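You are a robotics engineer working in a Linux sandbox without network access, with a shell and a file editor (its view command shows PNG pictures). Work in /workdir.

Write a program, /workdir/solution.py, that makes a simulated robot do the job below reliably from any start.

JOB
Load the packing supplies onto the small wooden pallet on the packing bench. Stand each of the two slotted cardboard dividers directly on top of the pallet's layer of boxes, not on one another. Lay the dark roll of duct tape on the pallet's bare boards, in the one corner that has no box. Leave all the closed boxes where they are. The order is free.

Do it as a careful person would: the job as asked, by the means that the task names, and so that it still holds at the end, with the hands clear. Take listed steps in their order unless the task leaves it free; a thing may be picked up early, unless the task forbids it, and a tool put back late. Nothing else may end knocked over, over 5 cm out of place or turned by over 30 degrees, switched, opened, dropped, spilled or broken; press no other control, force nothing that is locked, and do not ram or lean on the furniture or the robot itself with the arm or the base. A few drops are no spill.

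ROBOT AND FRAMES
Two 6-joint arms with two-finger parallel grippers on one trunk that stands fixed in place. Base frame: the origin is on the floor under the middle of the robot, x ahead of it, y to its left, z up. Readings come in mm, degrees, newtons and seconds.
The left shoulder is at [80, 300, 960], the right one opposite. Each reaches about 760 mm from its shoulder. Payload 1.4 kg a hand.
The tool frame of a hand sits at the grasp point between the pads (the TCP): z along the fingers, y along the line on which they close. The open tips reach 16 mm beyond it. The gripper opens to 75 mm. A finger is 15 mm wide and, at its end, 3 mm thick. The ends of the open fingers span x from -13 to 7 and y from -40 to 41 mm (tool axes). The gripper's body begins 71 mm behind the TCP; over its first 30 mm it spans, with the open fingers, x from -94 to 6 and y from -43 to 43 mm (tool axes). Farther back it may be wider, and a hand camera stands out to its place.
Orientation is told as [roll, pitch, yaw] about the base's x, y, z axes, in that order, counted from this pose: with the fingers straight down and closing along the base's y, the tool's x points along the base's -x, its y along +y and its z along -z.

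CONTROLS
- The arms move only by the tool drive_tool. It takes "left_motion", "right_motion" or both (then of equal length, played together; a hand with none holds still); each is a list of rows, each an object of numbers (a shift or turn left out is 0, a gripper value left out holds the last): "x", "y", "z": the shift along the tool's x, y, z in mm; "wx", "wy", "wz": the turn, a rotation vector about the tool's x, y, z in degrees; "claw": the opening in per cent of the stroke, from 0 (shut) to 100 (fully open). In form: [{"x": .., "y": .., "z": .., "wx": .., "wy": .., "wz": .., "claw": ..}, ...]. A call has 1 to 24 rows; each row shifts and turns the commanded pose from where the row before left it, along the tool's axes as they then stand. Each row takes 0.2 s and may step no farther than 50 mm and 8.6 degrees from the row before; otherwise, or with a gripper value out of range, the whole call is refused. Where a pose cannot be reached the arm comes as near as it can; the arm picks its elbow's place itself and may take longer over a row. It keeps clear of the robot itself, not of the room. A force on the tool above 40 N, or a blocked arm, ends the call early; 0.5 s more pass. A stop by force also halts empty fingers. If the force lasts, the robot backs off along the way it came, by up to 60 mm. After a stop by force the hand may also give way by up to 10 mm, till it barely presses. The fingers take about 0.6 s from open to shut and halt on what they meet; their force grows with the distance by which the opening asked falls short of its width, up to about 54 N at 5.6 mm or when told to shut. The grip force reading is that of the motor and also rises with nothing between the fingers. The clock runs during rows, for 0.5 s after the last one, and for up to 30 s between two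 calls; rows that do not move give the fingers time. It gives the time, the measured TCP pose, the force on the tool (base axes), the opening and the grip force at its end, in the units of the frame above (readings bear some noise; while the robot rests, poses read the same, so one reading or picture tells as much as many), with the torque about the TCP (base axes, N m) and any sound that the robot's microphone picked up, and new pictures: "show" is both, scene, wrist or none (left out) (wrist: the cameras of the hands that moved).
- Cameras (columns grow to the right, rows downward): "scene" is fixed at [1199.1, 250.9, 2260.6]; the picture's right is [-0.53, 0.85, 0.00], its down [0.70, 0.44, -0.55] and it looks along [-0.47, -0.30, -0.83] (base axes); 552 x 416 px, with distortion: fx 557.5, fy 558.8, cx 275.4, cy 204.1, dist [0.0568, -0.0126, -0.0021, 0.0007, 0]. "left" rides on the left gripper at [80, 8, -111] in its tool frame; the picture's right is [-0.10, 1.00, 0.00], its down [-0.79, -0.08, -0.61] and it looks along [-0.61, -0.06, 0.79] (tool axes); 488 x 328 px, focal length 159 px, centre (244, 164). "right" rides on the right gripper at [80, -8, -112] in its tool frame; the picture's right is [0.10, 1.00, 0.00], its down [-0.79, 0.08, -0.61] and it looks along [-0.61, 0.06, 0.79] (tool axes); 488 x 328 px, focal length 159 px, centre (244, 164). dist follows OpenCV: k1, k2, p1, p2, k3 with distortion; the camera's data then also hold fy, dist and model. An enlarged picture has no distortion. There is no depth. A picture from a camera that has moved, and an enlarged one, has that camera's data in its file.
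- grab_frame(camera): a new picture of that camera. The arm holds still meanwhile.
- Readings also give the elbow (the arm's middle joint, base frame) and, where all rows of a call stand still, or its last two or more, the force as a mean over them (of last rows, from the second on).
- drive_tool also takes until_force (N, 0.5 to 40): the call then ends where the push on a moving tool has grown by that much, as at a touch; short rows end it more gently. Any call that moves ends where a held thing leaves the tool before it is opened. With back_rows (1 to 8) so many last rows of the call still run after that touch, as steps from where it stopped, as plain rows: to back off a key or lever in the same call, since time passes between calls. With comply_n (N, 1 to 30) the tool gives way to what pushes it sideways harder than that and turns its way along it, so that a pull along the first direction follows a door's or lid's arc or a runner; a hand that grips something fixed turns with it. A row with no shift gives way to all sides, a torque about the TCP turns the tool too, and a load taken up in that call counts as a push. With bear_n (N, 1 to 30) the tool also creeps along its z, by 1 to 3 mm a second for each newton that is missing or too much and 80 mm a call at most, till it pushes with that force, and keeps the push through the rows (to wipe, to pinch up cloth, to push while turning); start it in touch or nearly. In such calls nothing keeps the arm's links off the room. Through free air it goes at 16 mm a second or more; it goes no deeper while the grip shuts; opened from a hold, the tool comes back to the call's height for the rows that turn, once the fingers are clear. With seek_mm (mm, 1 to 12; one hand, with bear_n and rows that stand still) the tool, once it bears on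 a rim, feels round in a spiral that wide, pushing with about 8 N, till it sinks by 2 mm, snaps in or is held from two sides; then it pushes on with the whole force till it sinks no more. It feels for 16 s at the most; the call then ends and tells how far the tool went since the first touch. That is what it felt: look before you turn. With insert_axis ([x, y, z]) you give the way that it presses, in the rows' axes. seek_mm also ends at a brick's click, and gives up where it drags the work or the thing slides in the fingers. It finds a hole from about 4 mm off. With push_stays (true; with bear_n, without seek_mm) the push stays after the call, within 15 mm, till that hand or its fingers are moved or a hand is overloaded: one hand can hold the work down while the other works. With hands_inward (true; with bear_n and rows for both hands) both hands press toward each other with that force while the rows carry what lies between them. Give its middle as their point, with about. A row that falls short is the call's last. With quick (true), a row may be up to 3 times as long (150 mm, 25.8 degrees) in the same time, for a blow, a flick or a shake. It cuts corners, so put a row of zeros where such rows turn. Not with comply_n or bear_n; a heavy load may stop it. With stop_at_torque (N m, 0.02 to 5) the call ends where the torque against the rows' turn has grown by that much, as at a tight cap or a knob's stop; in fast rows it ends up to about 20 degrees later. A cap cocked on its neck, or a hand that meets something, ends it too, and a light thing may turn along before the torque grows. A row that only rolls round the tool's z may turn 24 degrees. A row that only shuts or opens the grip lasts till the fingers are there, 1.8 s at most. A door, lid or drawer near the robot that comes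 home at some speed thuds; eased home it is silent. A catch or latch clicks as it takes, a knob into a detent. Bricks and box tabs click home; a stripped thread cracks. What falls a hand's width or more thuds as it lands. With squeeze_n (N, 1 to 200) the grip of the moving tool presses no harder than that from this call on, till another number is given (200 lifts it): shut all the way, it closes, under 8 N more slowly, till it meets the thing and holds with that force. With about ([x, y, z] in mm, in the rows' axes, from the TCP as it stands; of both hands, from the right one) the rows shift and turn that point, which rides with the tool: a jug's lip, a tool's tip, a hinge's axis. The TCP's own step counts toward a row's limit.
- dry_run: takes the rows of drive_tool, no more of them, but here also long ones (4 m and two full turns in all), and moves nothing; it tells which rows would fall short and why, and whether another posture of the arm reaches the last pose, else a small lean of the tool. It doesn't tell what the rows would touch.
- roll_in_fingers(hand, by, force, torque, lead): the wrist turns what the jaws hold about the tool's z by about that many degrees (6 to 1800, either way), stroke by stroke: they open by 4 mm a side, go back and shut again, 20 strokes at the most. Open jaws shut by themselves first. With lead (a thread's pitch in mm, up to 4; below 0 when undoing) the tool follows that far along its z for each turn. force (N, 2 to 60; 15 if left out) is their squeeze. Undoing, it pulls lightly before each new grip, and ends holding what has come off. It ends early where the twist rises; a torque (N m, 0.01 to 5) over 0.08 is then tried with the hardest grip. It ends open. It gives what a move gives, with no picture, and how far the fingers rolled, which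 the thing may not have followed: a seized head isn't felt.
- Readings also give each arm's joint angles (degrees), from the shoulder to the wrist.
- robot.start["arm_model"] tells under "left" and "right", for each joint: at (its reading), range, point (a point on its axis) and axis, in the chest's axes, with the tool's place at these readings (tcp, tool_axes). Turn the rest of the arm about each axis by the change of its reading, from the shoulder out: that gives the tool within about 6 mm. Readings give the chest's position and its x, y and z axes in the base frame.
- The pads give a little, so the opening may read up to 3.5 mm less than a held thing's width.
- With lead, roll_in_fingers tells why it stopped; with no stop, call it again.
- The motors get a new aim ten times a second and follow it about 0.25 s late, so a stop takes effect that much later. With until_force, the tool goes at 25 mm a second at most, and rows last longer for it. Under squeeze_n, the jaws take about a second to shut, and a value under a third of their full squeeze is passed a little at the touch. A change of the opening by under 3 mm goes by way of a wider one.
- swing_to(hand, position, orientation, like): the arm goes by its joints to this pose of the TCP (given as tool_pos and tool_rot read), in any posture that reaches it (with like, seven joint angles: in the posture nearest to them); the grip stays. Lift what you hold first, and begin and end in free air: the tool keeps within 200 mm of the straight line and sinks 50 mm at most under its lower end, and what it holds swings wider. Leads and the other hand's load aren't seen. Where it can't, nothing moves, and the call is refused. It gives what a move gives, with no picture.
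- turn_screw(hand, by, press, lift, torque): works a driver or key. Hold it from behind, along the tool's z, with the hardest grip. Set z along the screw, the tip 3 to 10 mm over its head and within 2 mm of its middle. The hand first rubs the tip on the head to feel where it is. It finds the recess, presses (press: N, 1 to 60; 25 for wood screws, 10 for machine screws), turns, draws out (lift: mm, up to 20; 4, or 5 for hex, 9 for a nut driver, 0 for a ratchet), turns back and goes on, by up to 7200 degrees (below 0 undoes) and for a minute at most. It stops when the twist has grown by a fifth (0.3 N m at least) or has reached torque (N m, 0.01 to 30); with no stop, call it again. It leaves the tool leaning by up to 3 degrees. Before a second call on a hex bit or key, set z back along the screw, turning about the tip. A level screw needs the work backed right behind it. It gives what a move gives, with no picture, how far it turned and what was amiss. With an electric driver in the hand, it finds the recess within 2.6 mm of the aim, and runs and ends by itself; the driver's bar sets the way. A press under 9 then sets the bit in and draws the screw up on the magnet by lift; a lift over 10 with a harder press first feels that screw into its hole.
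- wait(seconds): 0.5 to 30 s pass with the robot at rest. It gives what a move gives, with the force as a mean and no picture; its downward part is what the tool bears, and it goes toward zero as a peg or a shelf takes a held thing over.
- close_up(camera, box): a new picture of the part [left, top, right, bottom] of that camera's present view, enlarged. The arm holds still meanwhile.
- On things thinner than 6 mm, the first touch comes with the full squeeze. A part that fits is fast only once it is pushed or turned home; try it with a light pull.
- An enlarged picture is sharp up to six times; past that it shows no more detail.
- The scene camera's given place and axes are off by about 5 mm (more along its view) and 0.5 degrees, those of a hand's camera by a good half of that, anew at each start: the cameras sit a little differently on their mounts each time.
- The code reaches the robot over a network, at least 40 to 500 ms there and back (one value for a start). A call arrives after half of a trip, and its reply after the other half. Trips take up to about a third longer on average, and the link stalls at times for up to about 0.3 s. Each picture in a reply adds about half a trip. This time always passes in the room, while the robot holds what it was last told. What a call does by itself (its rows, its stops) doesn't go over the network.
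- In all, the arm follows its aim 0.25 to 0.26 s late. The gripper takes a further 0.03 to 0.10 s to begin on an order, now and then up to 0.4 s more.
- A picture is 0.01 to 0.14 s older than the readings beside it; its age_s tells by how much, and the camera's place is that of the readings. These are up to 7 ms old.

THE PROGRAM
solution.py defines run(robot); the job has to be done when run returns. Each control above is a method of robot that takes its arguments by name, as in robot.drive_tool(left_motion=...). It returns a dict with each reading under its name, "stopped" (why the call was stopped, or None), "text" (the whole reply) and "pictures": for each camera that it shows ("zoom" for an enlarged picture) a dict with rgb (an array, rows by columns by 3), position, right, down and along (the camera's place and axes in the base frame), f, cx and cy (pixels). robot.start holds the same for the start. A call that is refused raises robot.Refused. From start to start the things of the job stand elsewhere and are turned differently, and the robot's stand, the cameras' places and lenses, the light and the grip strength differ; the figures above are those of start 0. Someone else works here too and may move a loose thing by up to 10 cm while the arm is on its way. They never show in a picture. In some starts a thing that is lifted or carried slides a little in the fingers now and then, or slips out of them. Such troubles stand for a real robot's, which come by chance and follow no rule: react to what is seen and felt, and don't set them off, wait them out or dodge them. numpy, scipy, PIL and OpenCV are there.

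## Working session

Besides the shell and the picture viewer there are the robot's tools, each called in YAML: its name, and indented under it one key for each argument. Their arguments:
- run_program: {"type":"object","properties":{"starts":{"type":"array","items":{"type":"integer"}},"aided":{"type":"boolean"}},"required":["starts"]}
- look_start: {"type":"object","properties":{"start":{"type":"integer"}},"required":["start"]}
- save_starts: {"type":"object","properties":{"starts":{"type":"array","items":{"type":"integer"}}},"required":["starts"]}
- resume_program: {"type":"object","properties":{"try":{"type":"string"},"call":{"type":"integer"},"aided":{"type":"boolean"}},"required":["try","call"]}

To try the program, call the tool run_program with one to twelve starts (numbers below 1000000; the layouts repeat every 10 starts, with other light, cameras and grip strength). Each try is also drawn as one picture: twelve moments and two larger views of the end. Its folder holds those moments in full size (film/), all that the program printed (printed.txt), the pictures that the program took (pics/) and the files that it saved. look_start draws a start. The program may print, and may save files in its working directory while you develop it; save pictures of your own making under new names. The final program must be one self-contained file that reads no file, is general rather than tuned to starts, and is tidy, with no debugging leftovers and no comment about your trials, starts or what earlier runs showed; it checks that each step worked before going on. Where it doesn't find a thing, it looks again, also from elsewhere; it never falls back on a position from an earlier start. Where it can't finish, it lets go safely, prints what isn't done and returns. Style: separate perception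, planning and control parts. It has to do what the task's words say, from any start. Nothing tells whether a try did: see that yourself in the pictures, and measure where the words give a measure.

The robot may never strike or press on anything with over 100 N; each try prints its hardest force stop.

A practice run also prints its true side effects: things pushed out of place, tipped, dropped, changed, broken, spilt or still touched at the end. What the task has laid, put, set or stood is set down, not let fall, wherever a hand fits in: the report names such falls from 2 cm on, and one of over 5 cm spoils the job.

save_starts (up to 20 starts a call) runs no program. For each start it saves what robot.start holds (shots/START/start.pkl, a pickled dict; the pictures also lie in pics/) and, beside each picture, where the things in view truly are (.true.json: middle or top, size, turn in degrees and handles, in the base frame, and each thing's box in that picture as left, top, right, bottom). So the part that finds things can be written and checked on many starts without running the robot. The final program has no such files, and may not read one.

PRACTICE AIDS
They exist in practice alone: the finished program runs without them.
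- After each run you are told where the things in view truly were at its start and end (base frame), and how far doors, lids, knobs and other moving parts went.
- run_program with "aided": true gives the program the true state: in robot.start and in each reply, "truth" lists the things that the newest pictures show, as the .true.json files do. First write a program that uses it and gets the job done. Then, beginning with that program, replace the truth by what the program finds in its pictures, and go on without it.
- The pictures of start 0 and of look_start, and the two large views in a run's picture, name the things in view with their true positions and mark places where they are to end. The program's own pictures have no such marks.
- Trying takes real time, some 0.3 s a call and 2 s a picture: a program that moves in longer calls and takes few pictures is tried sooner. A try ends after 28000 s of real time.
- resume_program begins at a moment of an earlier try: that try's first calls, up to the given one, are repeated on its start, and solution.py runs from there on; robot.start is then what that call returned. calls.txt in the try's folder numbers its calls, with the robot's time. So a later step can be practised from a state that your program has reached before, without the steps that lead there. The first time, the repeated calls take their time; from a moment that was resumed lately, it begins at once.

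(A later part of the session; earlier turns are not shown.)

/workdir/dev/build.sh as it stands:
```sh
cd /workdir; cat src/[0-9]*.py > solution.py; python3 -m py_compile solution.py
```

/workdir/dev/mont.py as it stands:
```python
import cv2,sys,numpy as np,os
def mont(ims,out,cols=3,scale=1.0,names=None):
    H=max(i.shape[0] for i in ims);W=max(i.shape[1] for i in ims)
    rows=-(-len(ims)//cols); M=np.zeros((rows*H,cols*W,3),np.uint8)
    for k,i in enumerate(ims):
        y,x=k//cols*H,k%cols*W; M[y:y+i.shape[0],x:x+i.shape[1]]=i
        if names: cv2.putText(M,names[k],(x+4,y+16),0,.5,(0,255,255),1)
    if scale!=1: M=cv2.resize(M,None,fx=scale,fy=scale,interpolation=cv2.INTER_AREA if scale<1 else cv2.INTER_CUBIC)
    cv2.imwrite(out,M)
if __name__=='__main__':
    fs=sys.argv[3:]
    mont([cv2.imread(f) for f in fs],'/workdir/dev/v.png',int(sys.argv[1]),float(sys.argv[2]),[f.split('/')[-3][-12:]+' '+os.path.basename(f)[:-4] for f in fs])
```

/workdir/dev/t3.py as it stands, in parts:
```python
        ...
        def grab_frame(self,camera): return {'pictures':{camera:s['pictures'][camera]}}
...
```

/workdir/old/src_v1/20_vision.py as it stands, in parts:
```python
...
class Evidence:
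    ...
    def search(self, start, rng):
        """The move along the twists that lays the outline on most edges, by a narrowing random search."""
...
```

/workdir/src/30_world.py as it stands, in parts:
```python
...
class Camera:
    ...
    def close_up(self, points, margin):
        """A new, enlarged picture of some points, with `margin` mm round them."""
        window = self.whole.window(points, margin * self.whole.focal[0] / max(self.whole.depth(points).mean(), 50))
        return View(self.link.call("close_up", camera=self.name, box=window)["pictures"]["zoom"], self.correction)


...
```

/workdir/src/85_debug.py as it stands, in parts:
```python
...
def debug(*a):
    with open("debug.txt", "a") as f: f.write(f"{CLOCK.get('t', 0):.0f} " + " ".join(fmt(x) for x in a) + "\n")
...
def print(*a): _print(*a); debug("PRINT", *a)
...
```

```bash
cd /workdir && sed -n 1,60p runs/012_start26/calls.txt | tr '\n' ';'; echo; python3 dev/mont.py 3 1.0 runs/012_start26/pics/{049_right,050_zoom,055_zoom,064_scene}.png runs/012_start26/film/0[12]*.png; cat runs/012_start26/pics/055_zoom.json | head -c 1500; ls runs/012_start26 | grep -v fit
```

```text
1 3.2 s drive_tool;2 5.2 s drive_tool;3 7.5 s drive_tool;4 7.6 s grab_frame;5 14.3 s close_up;6 14.5 s close_up;7 18.3 s drive_tool;8 19.4 s wait;9 19.6 s grab_frame;10 22.8 s drive_tool;11 26.9 s drive_tool;12 28.0 s wait;13 28.2 s grab_frame;14 32.8 s drive_tool;15 32.9 s grab_frame;16 38.3 s close_up;17 39.0 s close_up;18 39.7 s close_up;19 45.1 s close_up;20 47.2 s drive_tool;21 51.0 s drive_tool;22 54.4 s drive_tool;23 55.5 s wait;24 55.7 s grab_frame;25 57.4 s drive_tool;26 58.3 s drive_tool;27 59.4 s wait;28 59.6 s grab_frame;29 61.3 s drive_tool;30 62.5 s drive_tool;31 63.7 s wait;32 63.8 s grab_frame;33 65.4 s drive_tool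;34 66.6 s drive_tool;35 67.7 s drive_tool;36 69.1 s drive_tool;37 70.2 s wait;38 70.4 s grab_frame;39 71.0 s close_up;40 72.3 s drive_tool;41 74.1 s drive_tool;42 75.1 s drive_tool;43 75.3 s close_up;44 76.7 s drive_tool;45 77.9 s drive_tool;46 79.2 s drive_tool;47 80.5 s drive_tool;48 82.5 s drive_tool;49 88.0 s drive_tool;50 88.2 s grab_frame;51 88.5 s close_up;52 89.2 s close_up;53 90.0 s close_up;54 94.7 s close_up;55 97.0 s drive_tool;56 98.8 s drive_tool;57 99.0 s grab_frame;58 99.2 s close_up;59 104.3 s close_up;60 108.0 s drive_tool;
{"position": [1129.6, 441.6, 1737.7], "right": [-0.66, 0.7512, 0.0], "down": [0.4831, 0.4244, -0.7658], "along": [-0.5753, -0.5054, -0.6431], "f": 1530.6, "cx": -116.7, "cy": 163.6, "age_s": 0.081}calls.txt
debug.txt
film
film.png
moves.txt
pics
printed.txt
solution.py
```

View /workdir/dev/v.png

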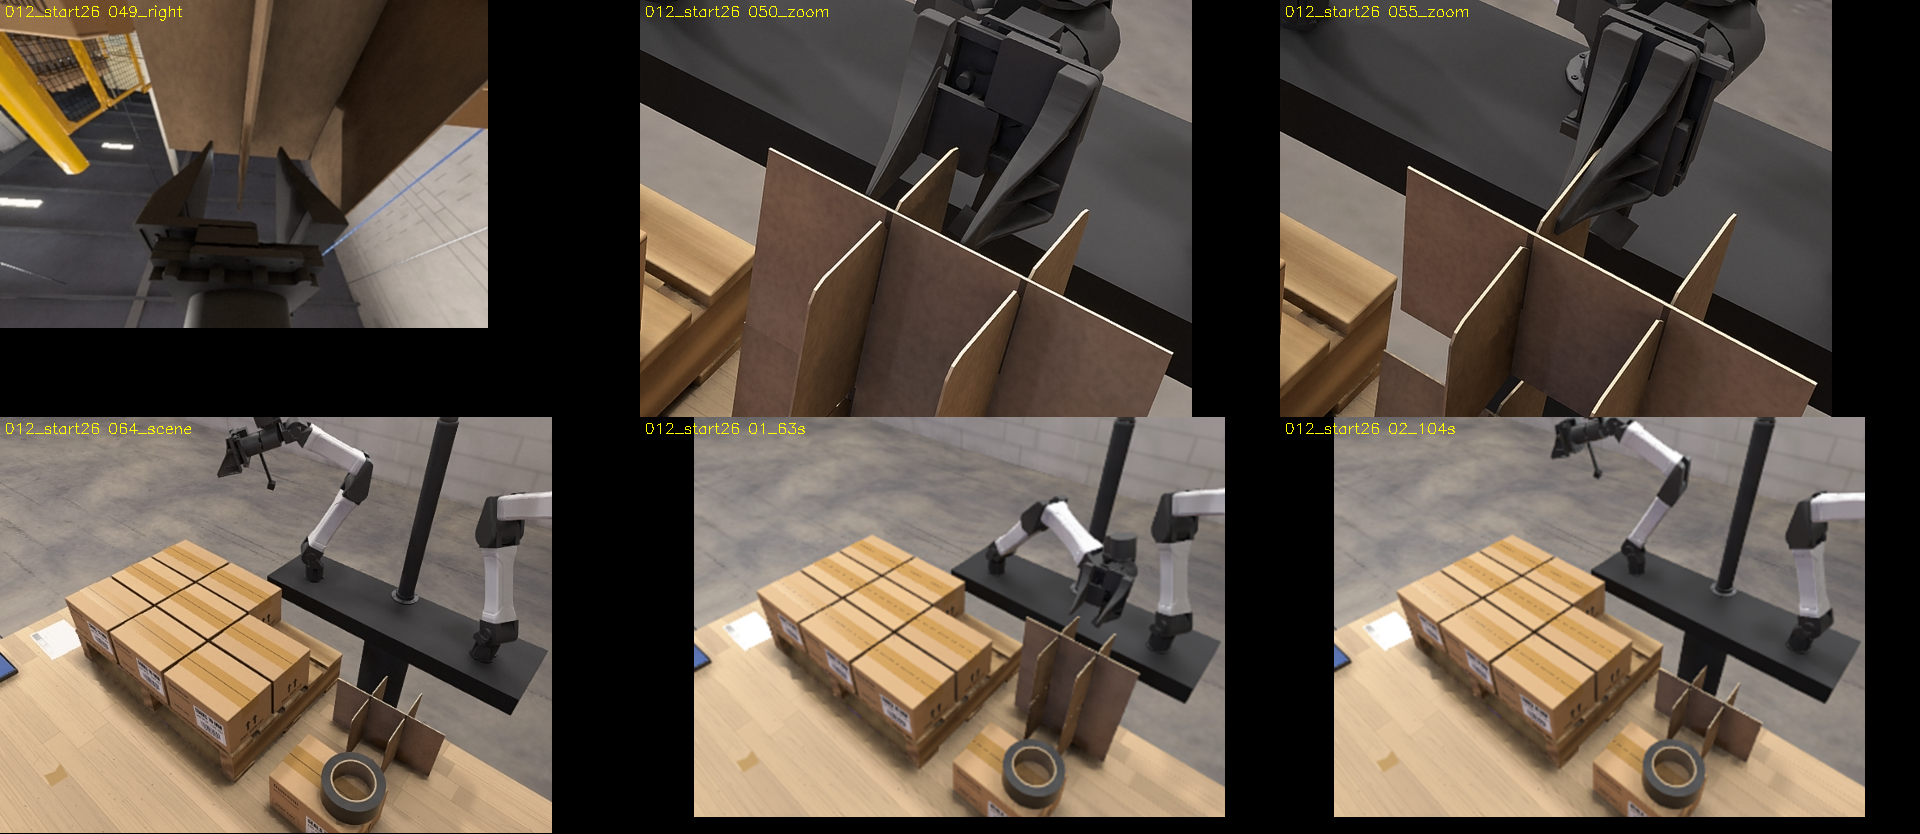

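```bash
cd /workdir && cat > solution.py <<'EOF'
def run(robot):
    r = robot.start
    def show(tag, r):
        print(tag, r["time_s"], r["right_opening"], r["right_finger_force"], r["right_tool_pos"], r.get("stopped"), [k for k in r.get("text", "").split("\n") if "heard" in k])
    show("start", r)
    for k in range(6):
        r = robot.wait(seconds=0.5); show("wait", r)
    r = robot.close_up(camera="scene", box=[300, 150, 500, 350])
    print([(o["centre"], o["yaw"], o["tilt"]) for o in r["truth"] if "divider" in o["name"]])
    r = robot.drive_tool(right_motion=[{"claw": 0}]); show("shut", r)
    r = robot.grab_frame(camera="right")
    for k in range(12):
        r = robot.drive_tool(right_motion=[{"x": -3}, {"x": -3}]); show("up", r)
    r = robot.close_up(camera="scene", box=[300, 150, 500, 350])
    print([(o["centre"], o["yaw"], o["tilt"]) for o in r["truth"] if "divider" in o["name"]])
EOF
grep -h "slipped\|stopped" runs/0*/printed.txt | sort | uniq -c; grep -l "slipped\|stopped" runs/0*/printed.txt
```

```text
      1 Setback: the divider slipped out.
      1 dict_keys(['stopped', 'text', '3.23 times; it has an f, cx and cy of its own', 'truth', 'pictures'])
      1 the left hand was stopped: stopped in row 23 (left hand): the held thing left the tool; the commanded pose is now the measured one
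      1 the left hand was stopped: stopped in row 7 (left hand): the arm was blocked (hand on something outside); the commanded pose is now the measured one
      1 the tape slipped out
runs/002_start0/printed.txt
runs/011_start1/printed.txt
runs/011_start26/printed.txt
runs/012_start26/printed.txt
```

resume_program:
  try: "012_start26"
  call: 42
  aided: true

```text
start 26: the program ran to its end; ended at 96 s after 22 calls; force stops 0; side effects: case divider is still touched; picture: runs/013_start26/film.png
truly, at the start (base frame, mm): small cardboard divider middle [520.0, 230.0, 1085.0], turned -90.0 degrees; pallet stack top [610.0, -250.0, 1070.0], turned -90.0 degrees; small cardboard divider middle [520.0, 229.0, 935.0], turned -90.0 degrees; duct tape middle [722.0, 276.0, 994.0], turned -94.0 degrees; free pallet corner top [475.0, -50.0, 960.0], turned -90.0 degrees; cardboard box middle [476.0, -448.0, 1015.0], turned -90.0 degrees; cardboard box middle [476.0, -250.0, 1015.0], turned -90.0 degrees; cardboard box middle [610.0, -448.0, 1015.0], turned -90.0 degrees; cardboard box middle [610.0, -250.0, 1015.0], turned -91.0 degrees; small wooden pallet middle [610.0, -250.0, 910.0], turned -90.0 degrees; cardboard box middle [730.0, 230.0, 915.0], turned -90.0 degrees
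truly, at the end (base frame, mm): small cardboard divider middle [505.0, 224.0, 1132.0], turned -90.0 degrees; pallet stack top [610.0, -250.0, 1070.0], turned -90.0 degrees; small cardboard divider middle [520.0, 235.0, 935.0], turned -89.0 degrees; duct tape middle [722.0, 276.0, 994.0], turned -94.0 degrees; free pallet corner top [475.0, -50.0, 960.0], turned -90.0 degrees; cardboard box middle [610.0, -52.0, 1015.0], turned -90.0 degrees; cardboard box middle [730.0, 230.0, 915.0], turned -90.0 degrees; cardboard box middle [744.0, -52.0, 1015.0], turned -89.0 degrees
start 75.1 1.9 0.5 [477.9, 188.3, 1162.4] None []
wait 76.3 0.6 56.7 [477.9, 188.1, 1162.4] None []
wait 77.4 0.6 57.1 [478.0, 188.1, 1162.3] None []
wait 78.6 0.6 57.3 [478.0, 188.1, 1162.3] None []
wait 79.8 0.6 56.5 [478.1, 188.0, 1162.3] None []
wait 80.9 0.6 56.7 [478.2, 188.0, 1162.3] None []
wait 82.1 0.6 56.8 [478.2, 188.0, 1162.3] None []
[([509.0, 231.0, 1095.0], -90.0, 14), ([520.0, 235.0, 935.0], -89.0, 0)]
shut 83.2 0.6 57.0 [478.3, 188.0, 1162.2] None []
up 84.5 0.6 56.8 [478.2, 187.8, 1165.9] None []
up 85.5 0.6 57.2 [478.1, 187.6, 1169.8] None []
up 86.6 0.6 56.6 [477.8, 186.6, 1177.7] None []
up 87.7 0.6 57.4 [476.9, 185.9, 1184.7] None []
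up 88.7 0.6 57.2 [476.9, 184.9, 1190.8] None []
up 89.8 0.6 57.2 [476.3, 184.7, 1195.6] None []
up 90.8 0.6 56.8 [475.8, 184.3, 1202.4] None []
up 91.9 0.6 56.5 [475.7, 183.5, 1208.8] None []
up 93.0 0.6 56.6 [475.8, 184.6, 1204.7] None []
up 94.0 0.6 57.2 [476.1, 184.8, 1202.5] None []
up 94.9 0.6 56.9 [476.2, 184.8, 1202.4] None []
up 96.0 0.6 57.4 [474.8, 183.9, 1205.4] None []
[([505.0, 224.0, 1135.0], -90.0, 14), ([520.0, 235.0, 935.0], -89.0, 0)]
```

```bash
cd /workdir && sh dev/build.sh && cat > dev/slides.py <<'EOF'
import glob,re,sys,numpy as np
for f in sorted(sum((glob.glob(f'/workdir/runs/{r}_*/debug.txt') for r in sys.argv[1:]),[])):
    out=[];t0=None
    for l in open(f):
        w=l.split()
        if w[1]=='grip' and w[2]!='miss': t0=float(w[0]); out.append('| '+('T' if float(w[2])>5 else 'D')); last=None
        if w[1]=='sight' and t0 is not None:
            mv=np.array(re.search(r'moved \[(.*?)\]',l).group(1).split(),float)
        if w[1]=='held' and np.linalg.norm(mv)>5: out.append(f'{float(w[0])-t0:.0f}s:{np.linalg.norm(mv):.0f}')
        if w[1]=='down': out.append(f'down{float(w[0])-t0:.0f}')
        if w[1]=='PRINT' and ('slipped' in l or 'left the' in l): out.append(f'LOST@{float(w[0])-t0:.0f}')
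    print(f.split('/')[-2],' '.join(out))
EOF
python3 dev/slides.py 006 007 008 009 010 011 012; awk '$1>66 && $1<112' runs/012_start31/moves.txt | cut -c1-110
```

```text
006_start1 
006_start13 
006_start2 
006_start4 
006_start5 
007_start1 | D 3s:6 14s:9 down30 | D 18s:10 27s:5 down34
007_start13 | D down35 | D 3s:5 down35 | T
007_start4 | D 15s:19 down29 | D down33 | T down32
007_start5 | D down46 | D down51 | T 9s:8 down52
011_start1 | D 2s:8 14s:22 down29 | D 3s:12 22s:20 down39 | T LOST@3 | T 7s:10 LOST@15 | T 7s:5 down37
011_start13 | D down33 | D down42 | T 6s:7 down42
011_start20 | D down35 | D 3s:6 down39 | T 8s:8 down42
011_start21 | D down29 | D down38 | T down30
011_start22 | D down38 | D 33s:7 down43 | T down50
011_start23 | D down36 | D 19s:9 down34 | T 19s:6 down37
011_start24 | D down31 | D down32 | T down36
011_start25 | D down33 | D down37 | T 4s:13 down35
011_start26 | D down31 | D 19s:38 down37 | T 5s:16 17s:6 down36
011_start27 | D 3s:18 15s:7 down28 | D down36 | T down37
011_start28 | D 17s:10 down37 | D down41 | T down35
011_start29 | D down28 | D down32 | T down33
012_start1 | D 3s:7 18s:10 down37 | D 26s:8 31s:7 36s:6 down47 | T 4s:8 down34
012_start26 | D LOST@3 | D down106 | D down101 | D down102 | T 4s:9 down40 | D 3s:8 33s:10 down53
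012_start30 | D down48 | D down49 | T 7s:10 down45
012_start31 | D 3s:19 20s:11 30s:7 down38 | D down22 | D 3s:5 3s:25 down87 | T down36
012_start32 | D down38 | D down51 | T 5s:7 down38
012_start33 | D down34 | D 9s:9 down26 | D down44 | T 4s:11 16s:6 down37
012_start34 | D down40 | D 3s:6 down47 | T down36
012_start35 | D down37 | D down47 | T 6s:13 down38
012_start36 | D down40 | D down42 | T 5s:12 down39
012_start37 | D down38 | D down43 | T 4s:5 down34
012_start38 | D down39 | D down45 | T 3s:9 down36
012_start39 | D down37 | D down39 | T down35
68.1 right n1 true [ 470.5  187.6 1122.4] aim [ 473.1  186.9 1116.3] op 0.6 F [-0.4, -0.9, 0.7] q [64.57, 47.7
69.8 right n4 true [ 469.1  186.8 1133.5] aim [ 469.6  187.5 1137.7] op 0.6 F [-1.7, -4.0, -1.9] q [64.77, 47.
71.0 right n3 true [ 470.5  184.8 1150.2] aim [ 472.7  183.5 1154.3] op 0.6 F [-2.7, -3.6, -3.1] q [64.46, 47.
82.1 right n12 true [ 463.8   19.8 1248.5] aim [ 463.3   13.1 1255.7] op 0.6 F [3.7, 5.4, 2.1] q [57.36, 19.04
87.5 right n24 true [ 462.4 -421.9 1224.6] aim [ 462.2 -424.6 1224.2] op 0.6 F [-1.2, 2.8, 1.7] q [-7.42, -20.
90.9 right n3 true [ 471.6 -424.9 1214.3] aim [ 470.9 -426.5 1214.5] op 0.6 F [-0.7, 1.4, 3.0] q [-8.3, -19.3,
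92.0 right n3 true [ 467.8 -425.3 1219. ] aim [ 466.  -424.6 1226.4] op 0.6 F [-2.8, 0.1, -0.8] q [-7.14, -19.
92.8 right n1 true [ 467.7 -422.5 1224.7] aim [ 466.9 -421.4 1226.6] op 0.6 F [-0.9, -2.4, -0.5] q [-6.75, -19
93.6 right n1 true [ 468.1 -423.8 1220.6] aim [ 467.4 -423.5 1221. ] op 0.6 F [1.3, 0.5, 2.9] q [-6.96, -19.27
96.7 right n2 true [ 467.3 -421.8 1205.8] aim [ 463.2 -422.6 1213.8] op 0.6 F [7.0, 0.8, 2.5] q [-7.72, -20.01
97.5 right n1 true [ 467.  -422.4 1209.3] aim [ 466.  -423.9 1214.1] op 0.6 F [-2.4, 3.1, -2.5] q [-8.23, -20.
100.9 right n4 true [ 465.9 -422.6 1204.2] aim [ 468.5 -422.9 1195. ] op 0.6 F [-2.7, -0.5, 4.6] q [-8.27, -18
101.7 right n1 true [ 465.8 -424.  1203.3] aim [ 467.3 -422.9 1194.1] op 0.6 F [-1.0, 0.2, 0.4] q [-8.42, -18.
102.5 right n1 true [ 466.5 -423.4 1198.3] aim [ 468.4 -421.5 1189.8] op 0.6 F [0.0, -0.6, 0.7] q [-8.14, -18.
103.2 right n1 true [ 466.8 -423.3 1197. ] aim [ 468.4 -421.5 1186.8] op 0.6 F [-1.3, 0.2, 2.8] q [-8.1, -18.7
104.0 right n1 true [ 466.2 -422.9 1197.1] aim [ 468.3 -421.5 1183.8] op 0.6 F [-2.2, -0.8, 4.6] q [-8.06, -18
104.8 right n1 true [ 464.8 -422.8 1197.8] aim [ 468.3 -421.5 1180.9] op 0.6 F [-2.0, -1.1, 3.9] q [-8.0, -18.
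105.6 right n1 true [ 464.  -422.8 1198.1] aim [ 468.3 -421.5 1177.9] op 0.6 F [-2.7, -0.8, 5.9] q [-8.1, -18.
106.9 right n1 true [ 463.6 -422.8 1198.4] aim [ 468.3 -421.5 1177.9] op 49.8 F [-1.9, 0.0, 5.2] q [-8.0, -18.
108.2 right n3 true [ 444.7 -410.8 1183. ] aim [ 441.5 -409.3 1183.4] op 49.8 F [6.3, -2.1, 2.5] q [-5.92, -23
109.4 right n3 true [ 422.5 -399.5 1181. ] aim [ 419.6 -397.8 1182.5] op 49.8 F [2.8, -1.0, 1.3] q [-3.45, -28
110.6 right n3 true [ 402.6 -385.4 1176.7] aim [ 399.9 -385.8 1174. ] op 49.8 F [3.0, -2.1, 2.5] q [0.07, -34.
```

```bash
cd /workdir && grep -n "PRINT" runs/011_start1/debug.txt | cut -c1-200; awk '($1>205 && $1<222) || ($1>255 && $1<274)' runs/011_start1/moves.txt | sed 's/ F \[.*lead \[[^]]*\]//' | cut -c1-220; grep -h "TRUE\|held" runs/011_start1/debug.txt | awk '$1>200 && $1<280' | cut -c1-200; echo; for d in runs/01[12]_*; do awk -v d=$d '{for(i=1;i<=NF;i++) if($i=="op" && $(i+1)>0.9 && $(i+1)<12) print d,$1,$(i+1)}' $d/moves.txt; done
```

```text
110:215 PRINT the tape slipped out
133:268 PRINT the left hand was stopped: stopped in row 23 (left hand): the held thing left the tool; the commanded pose is now the measured one
205.6 left n2 true [ 727.9  217.5 1036. ] aim [ 727.2  216.  1034.5] op 58.0  []
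206.8 left n3 true [ 723.9  217.5 1029.7] aim [ 722.6  215.4 1028.6] op 58.0  []
208.0 left n3 true [ 718.7  220.8 1023.4] aim [ 718.3  219.9 1021.7] op 58.0  []
209.2 left n3 true [ 713.5  220.6 1015.9] aim [ 713.2  217.3 1016.8] op 58.0  []
212.1 left n1 true [ 711.6  220.4 1015.5] aim [ 713.1  216.9 1016.9] op 21.1  []
213.3 left n3 true [ 714.5  221.2 1016.8] aim [ 721.7  218.3 1029. ] op 21.0  []
214.8 left n4 true [ 733.8  216.8 1047.6] aim [ 733.9  215.9 1046.1] op 0.0  []
216.0 left n1 true [ 734.7  216.  1047.7] aim [ 733.9  215.9 1046.1] op 50.2  []
217.0 left n2 true [ 742.6  213.9 1060. ] aim [ 744.   214.2 1060.3] op 50.2  []
218.1 left n2 true [ 749.9  213.7 1074.4] aim [ 750.6  214.2 1074.9] op 50.2  []
219.3 left n3 true [ 724.4  216.1 1082.4] aim [ 723.2  216.3 1092.3] op 50.2  []
255.3 left n3 true [ 733.7  216.  1023.7] aim [ 741.7  212.6 1042.6] op 17.1  []
256.6 left n3 true [ 744.8  212.6 1036.1] aim [ 752.6  211.9 1057.1] op 17.1  []
257.4 left n1 true [ 748.6  212.6 1034.3] aim [ 755.7  211.9 1057.6] op 17.1  []
258.7 left n3 true [ 745.6  213.2 1034. ] aim [ 750.   209.1 1068.2] op 17.1  []
259.9 left n3 true [ 744.7  211.3 1043. ] aim [ 748.7  209.  1080.2] op 17.1  []
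267.9 left n23 true [ 410.7   67.4 1145.2] aim [ 410.7   67.4 1145.2] op 0.0 stopped in row 23 (left hand): the held thing left the tool; the commanded pose is now the measured one ['heard: thud']
269.4 left n1 true [ 410.6   67.1 1144.9] aim [ 410.7   67.4 1145.2] op 49.7  []
270.9 left n4 true [ 422.8   58.6 1174.1] aim [ 420.6   59.2 1183.1] op 49.7  []
272.1 left n3 true [ 400.7   73.2 1191.5] aim [ 397.2   75.6 1198.3] op 49.7  []
209 TRUE ([729.0, 265.0, 994.0], -75.0, 0)
215 TRUE ([739.0, 260.0, 994.0], -81.0, 0)
250 TRUE ([739.0, 260.0, 994.0], -81.0, 0)
260 held 17.10 7.13 [-13.8 -45.9  49.1]
268 PRINT the left hand was stopped: stopped in row 23 (left hand): the held thing left the tool; the commanded pose is now the measured one
268 TRUE ([439.0, 178.0, 886.0], -79.0, 1)

runs/012_start26 75.1 1.9
```

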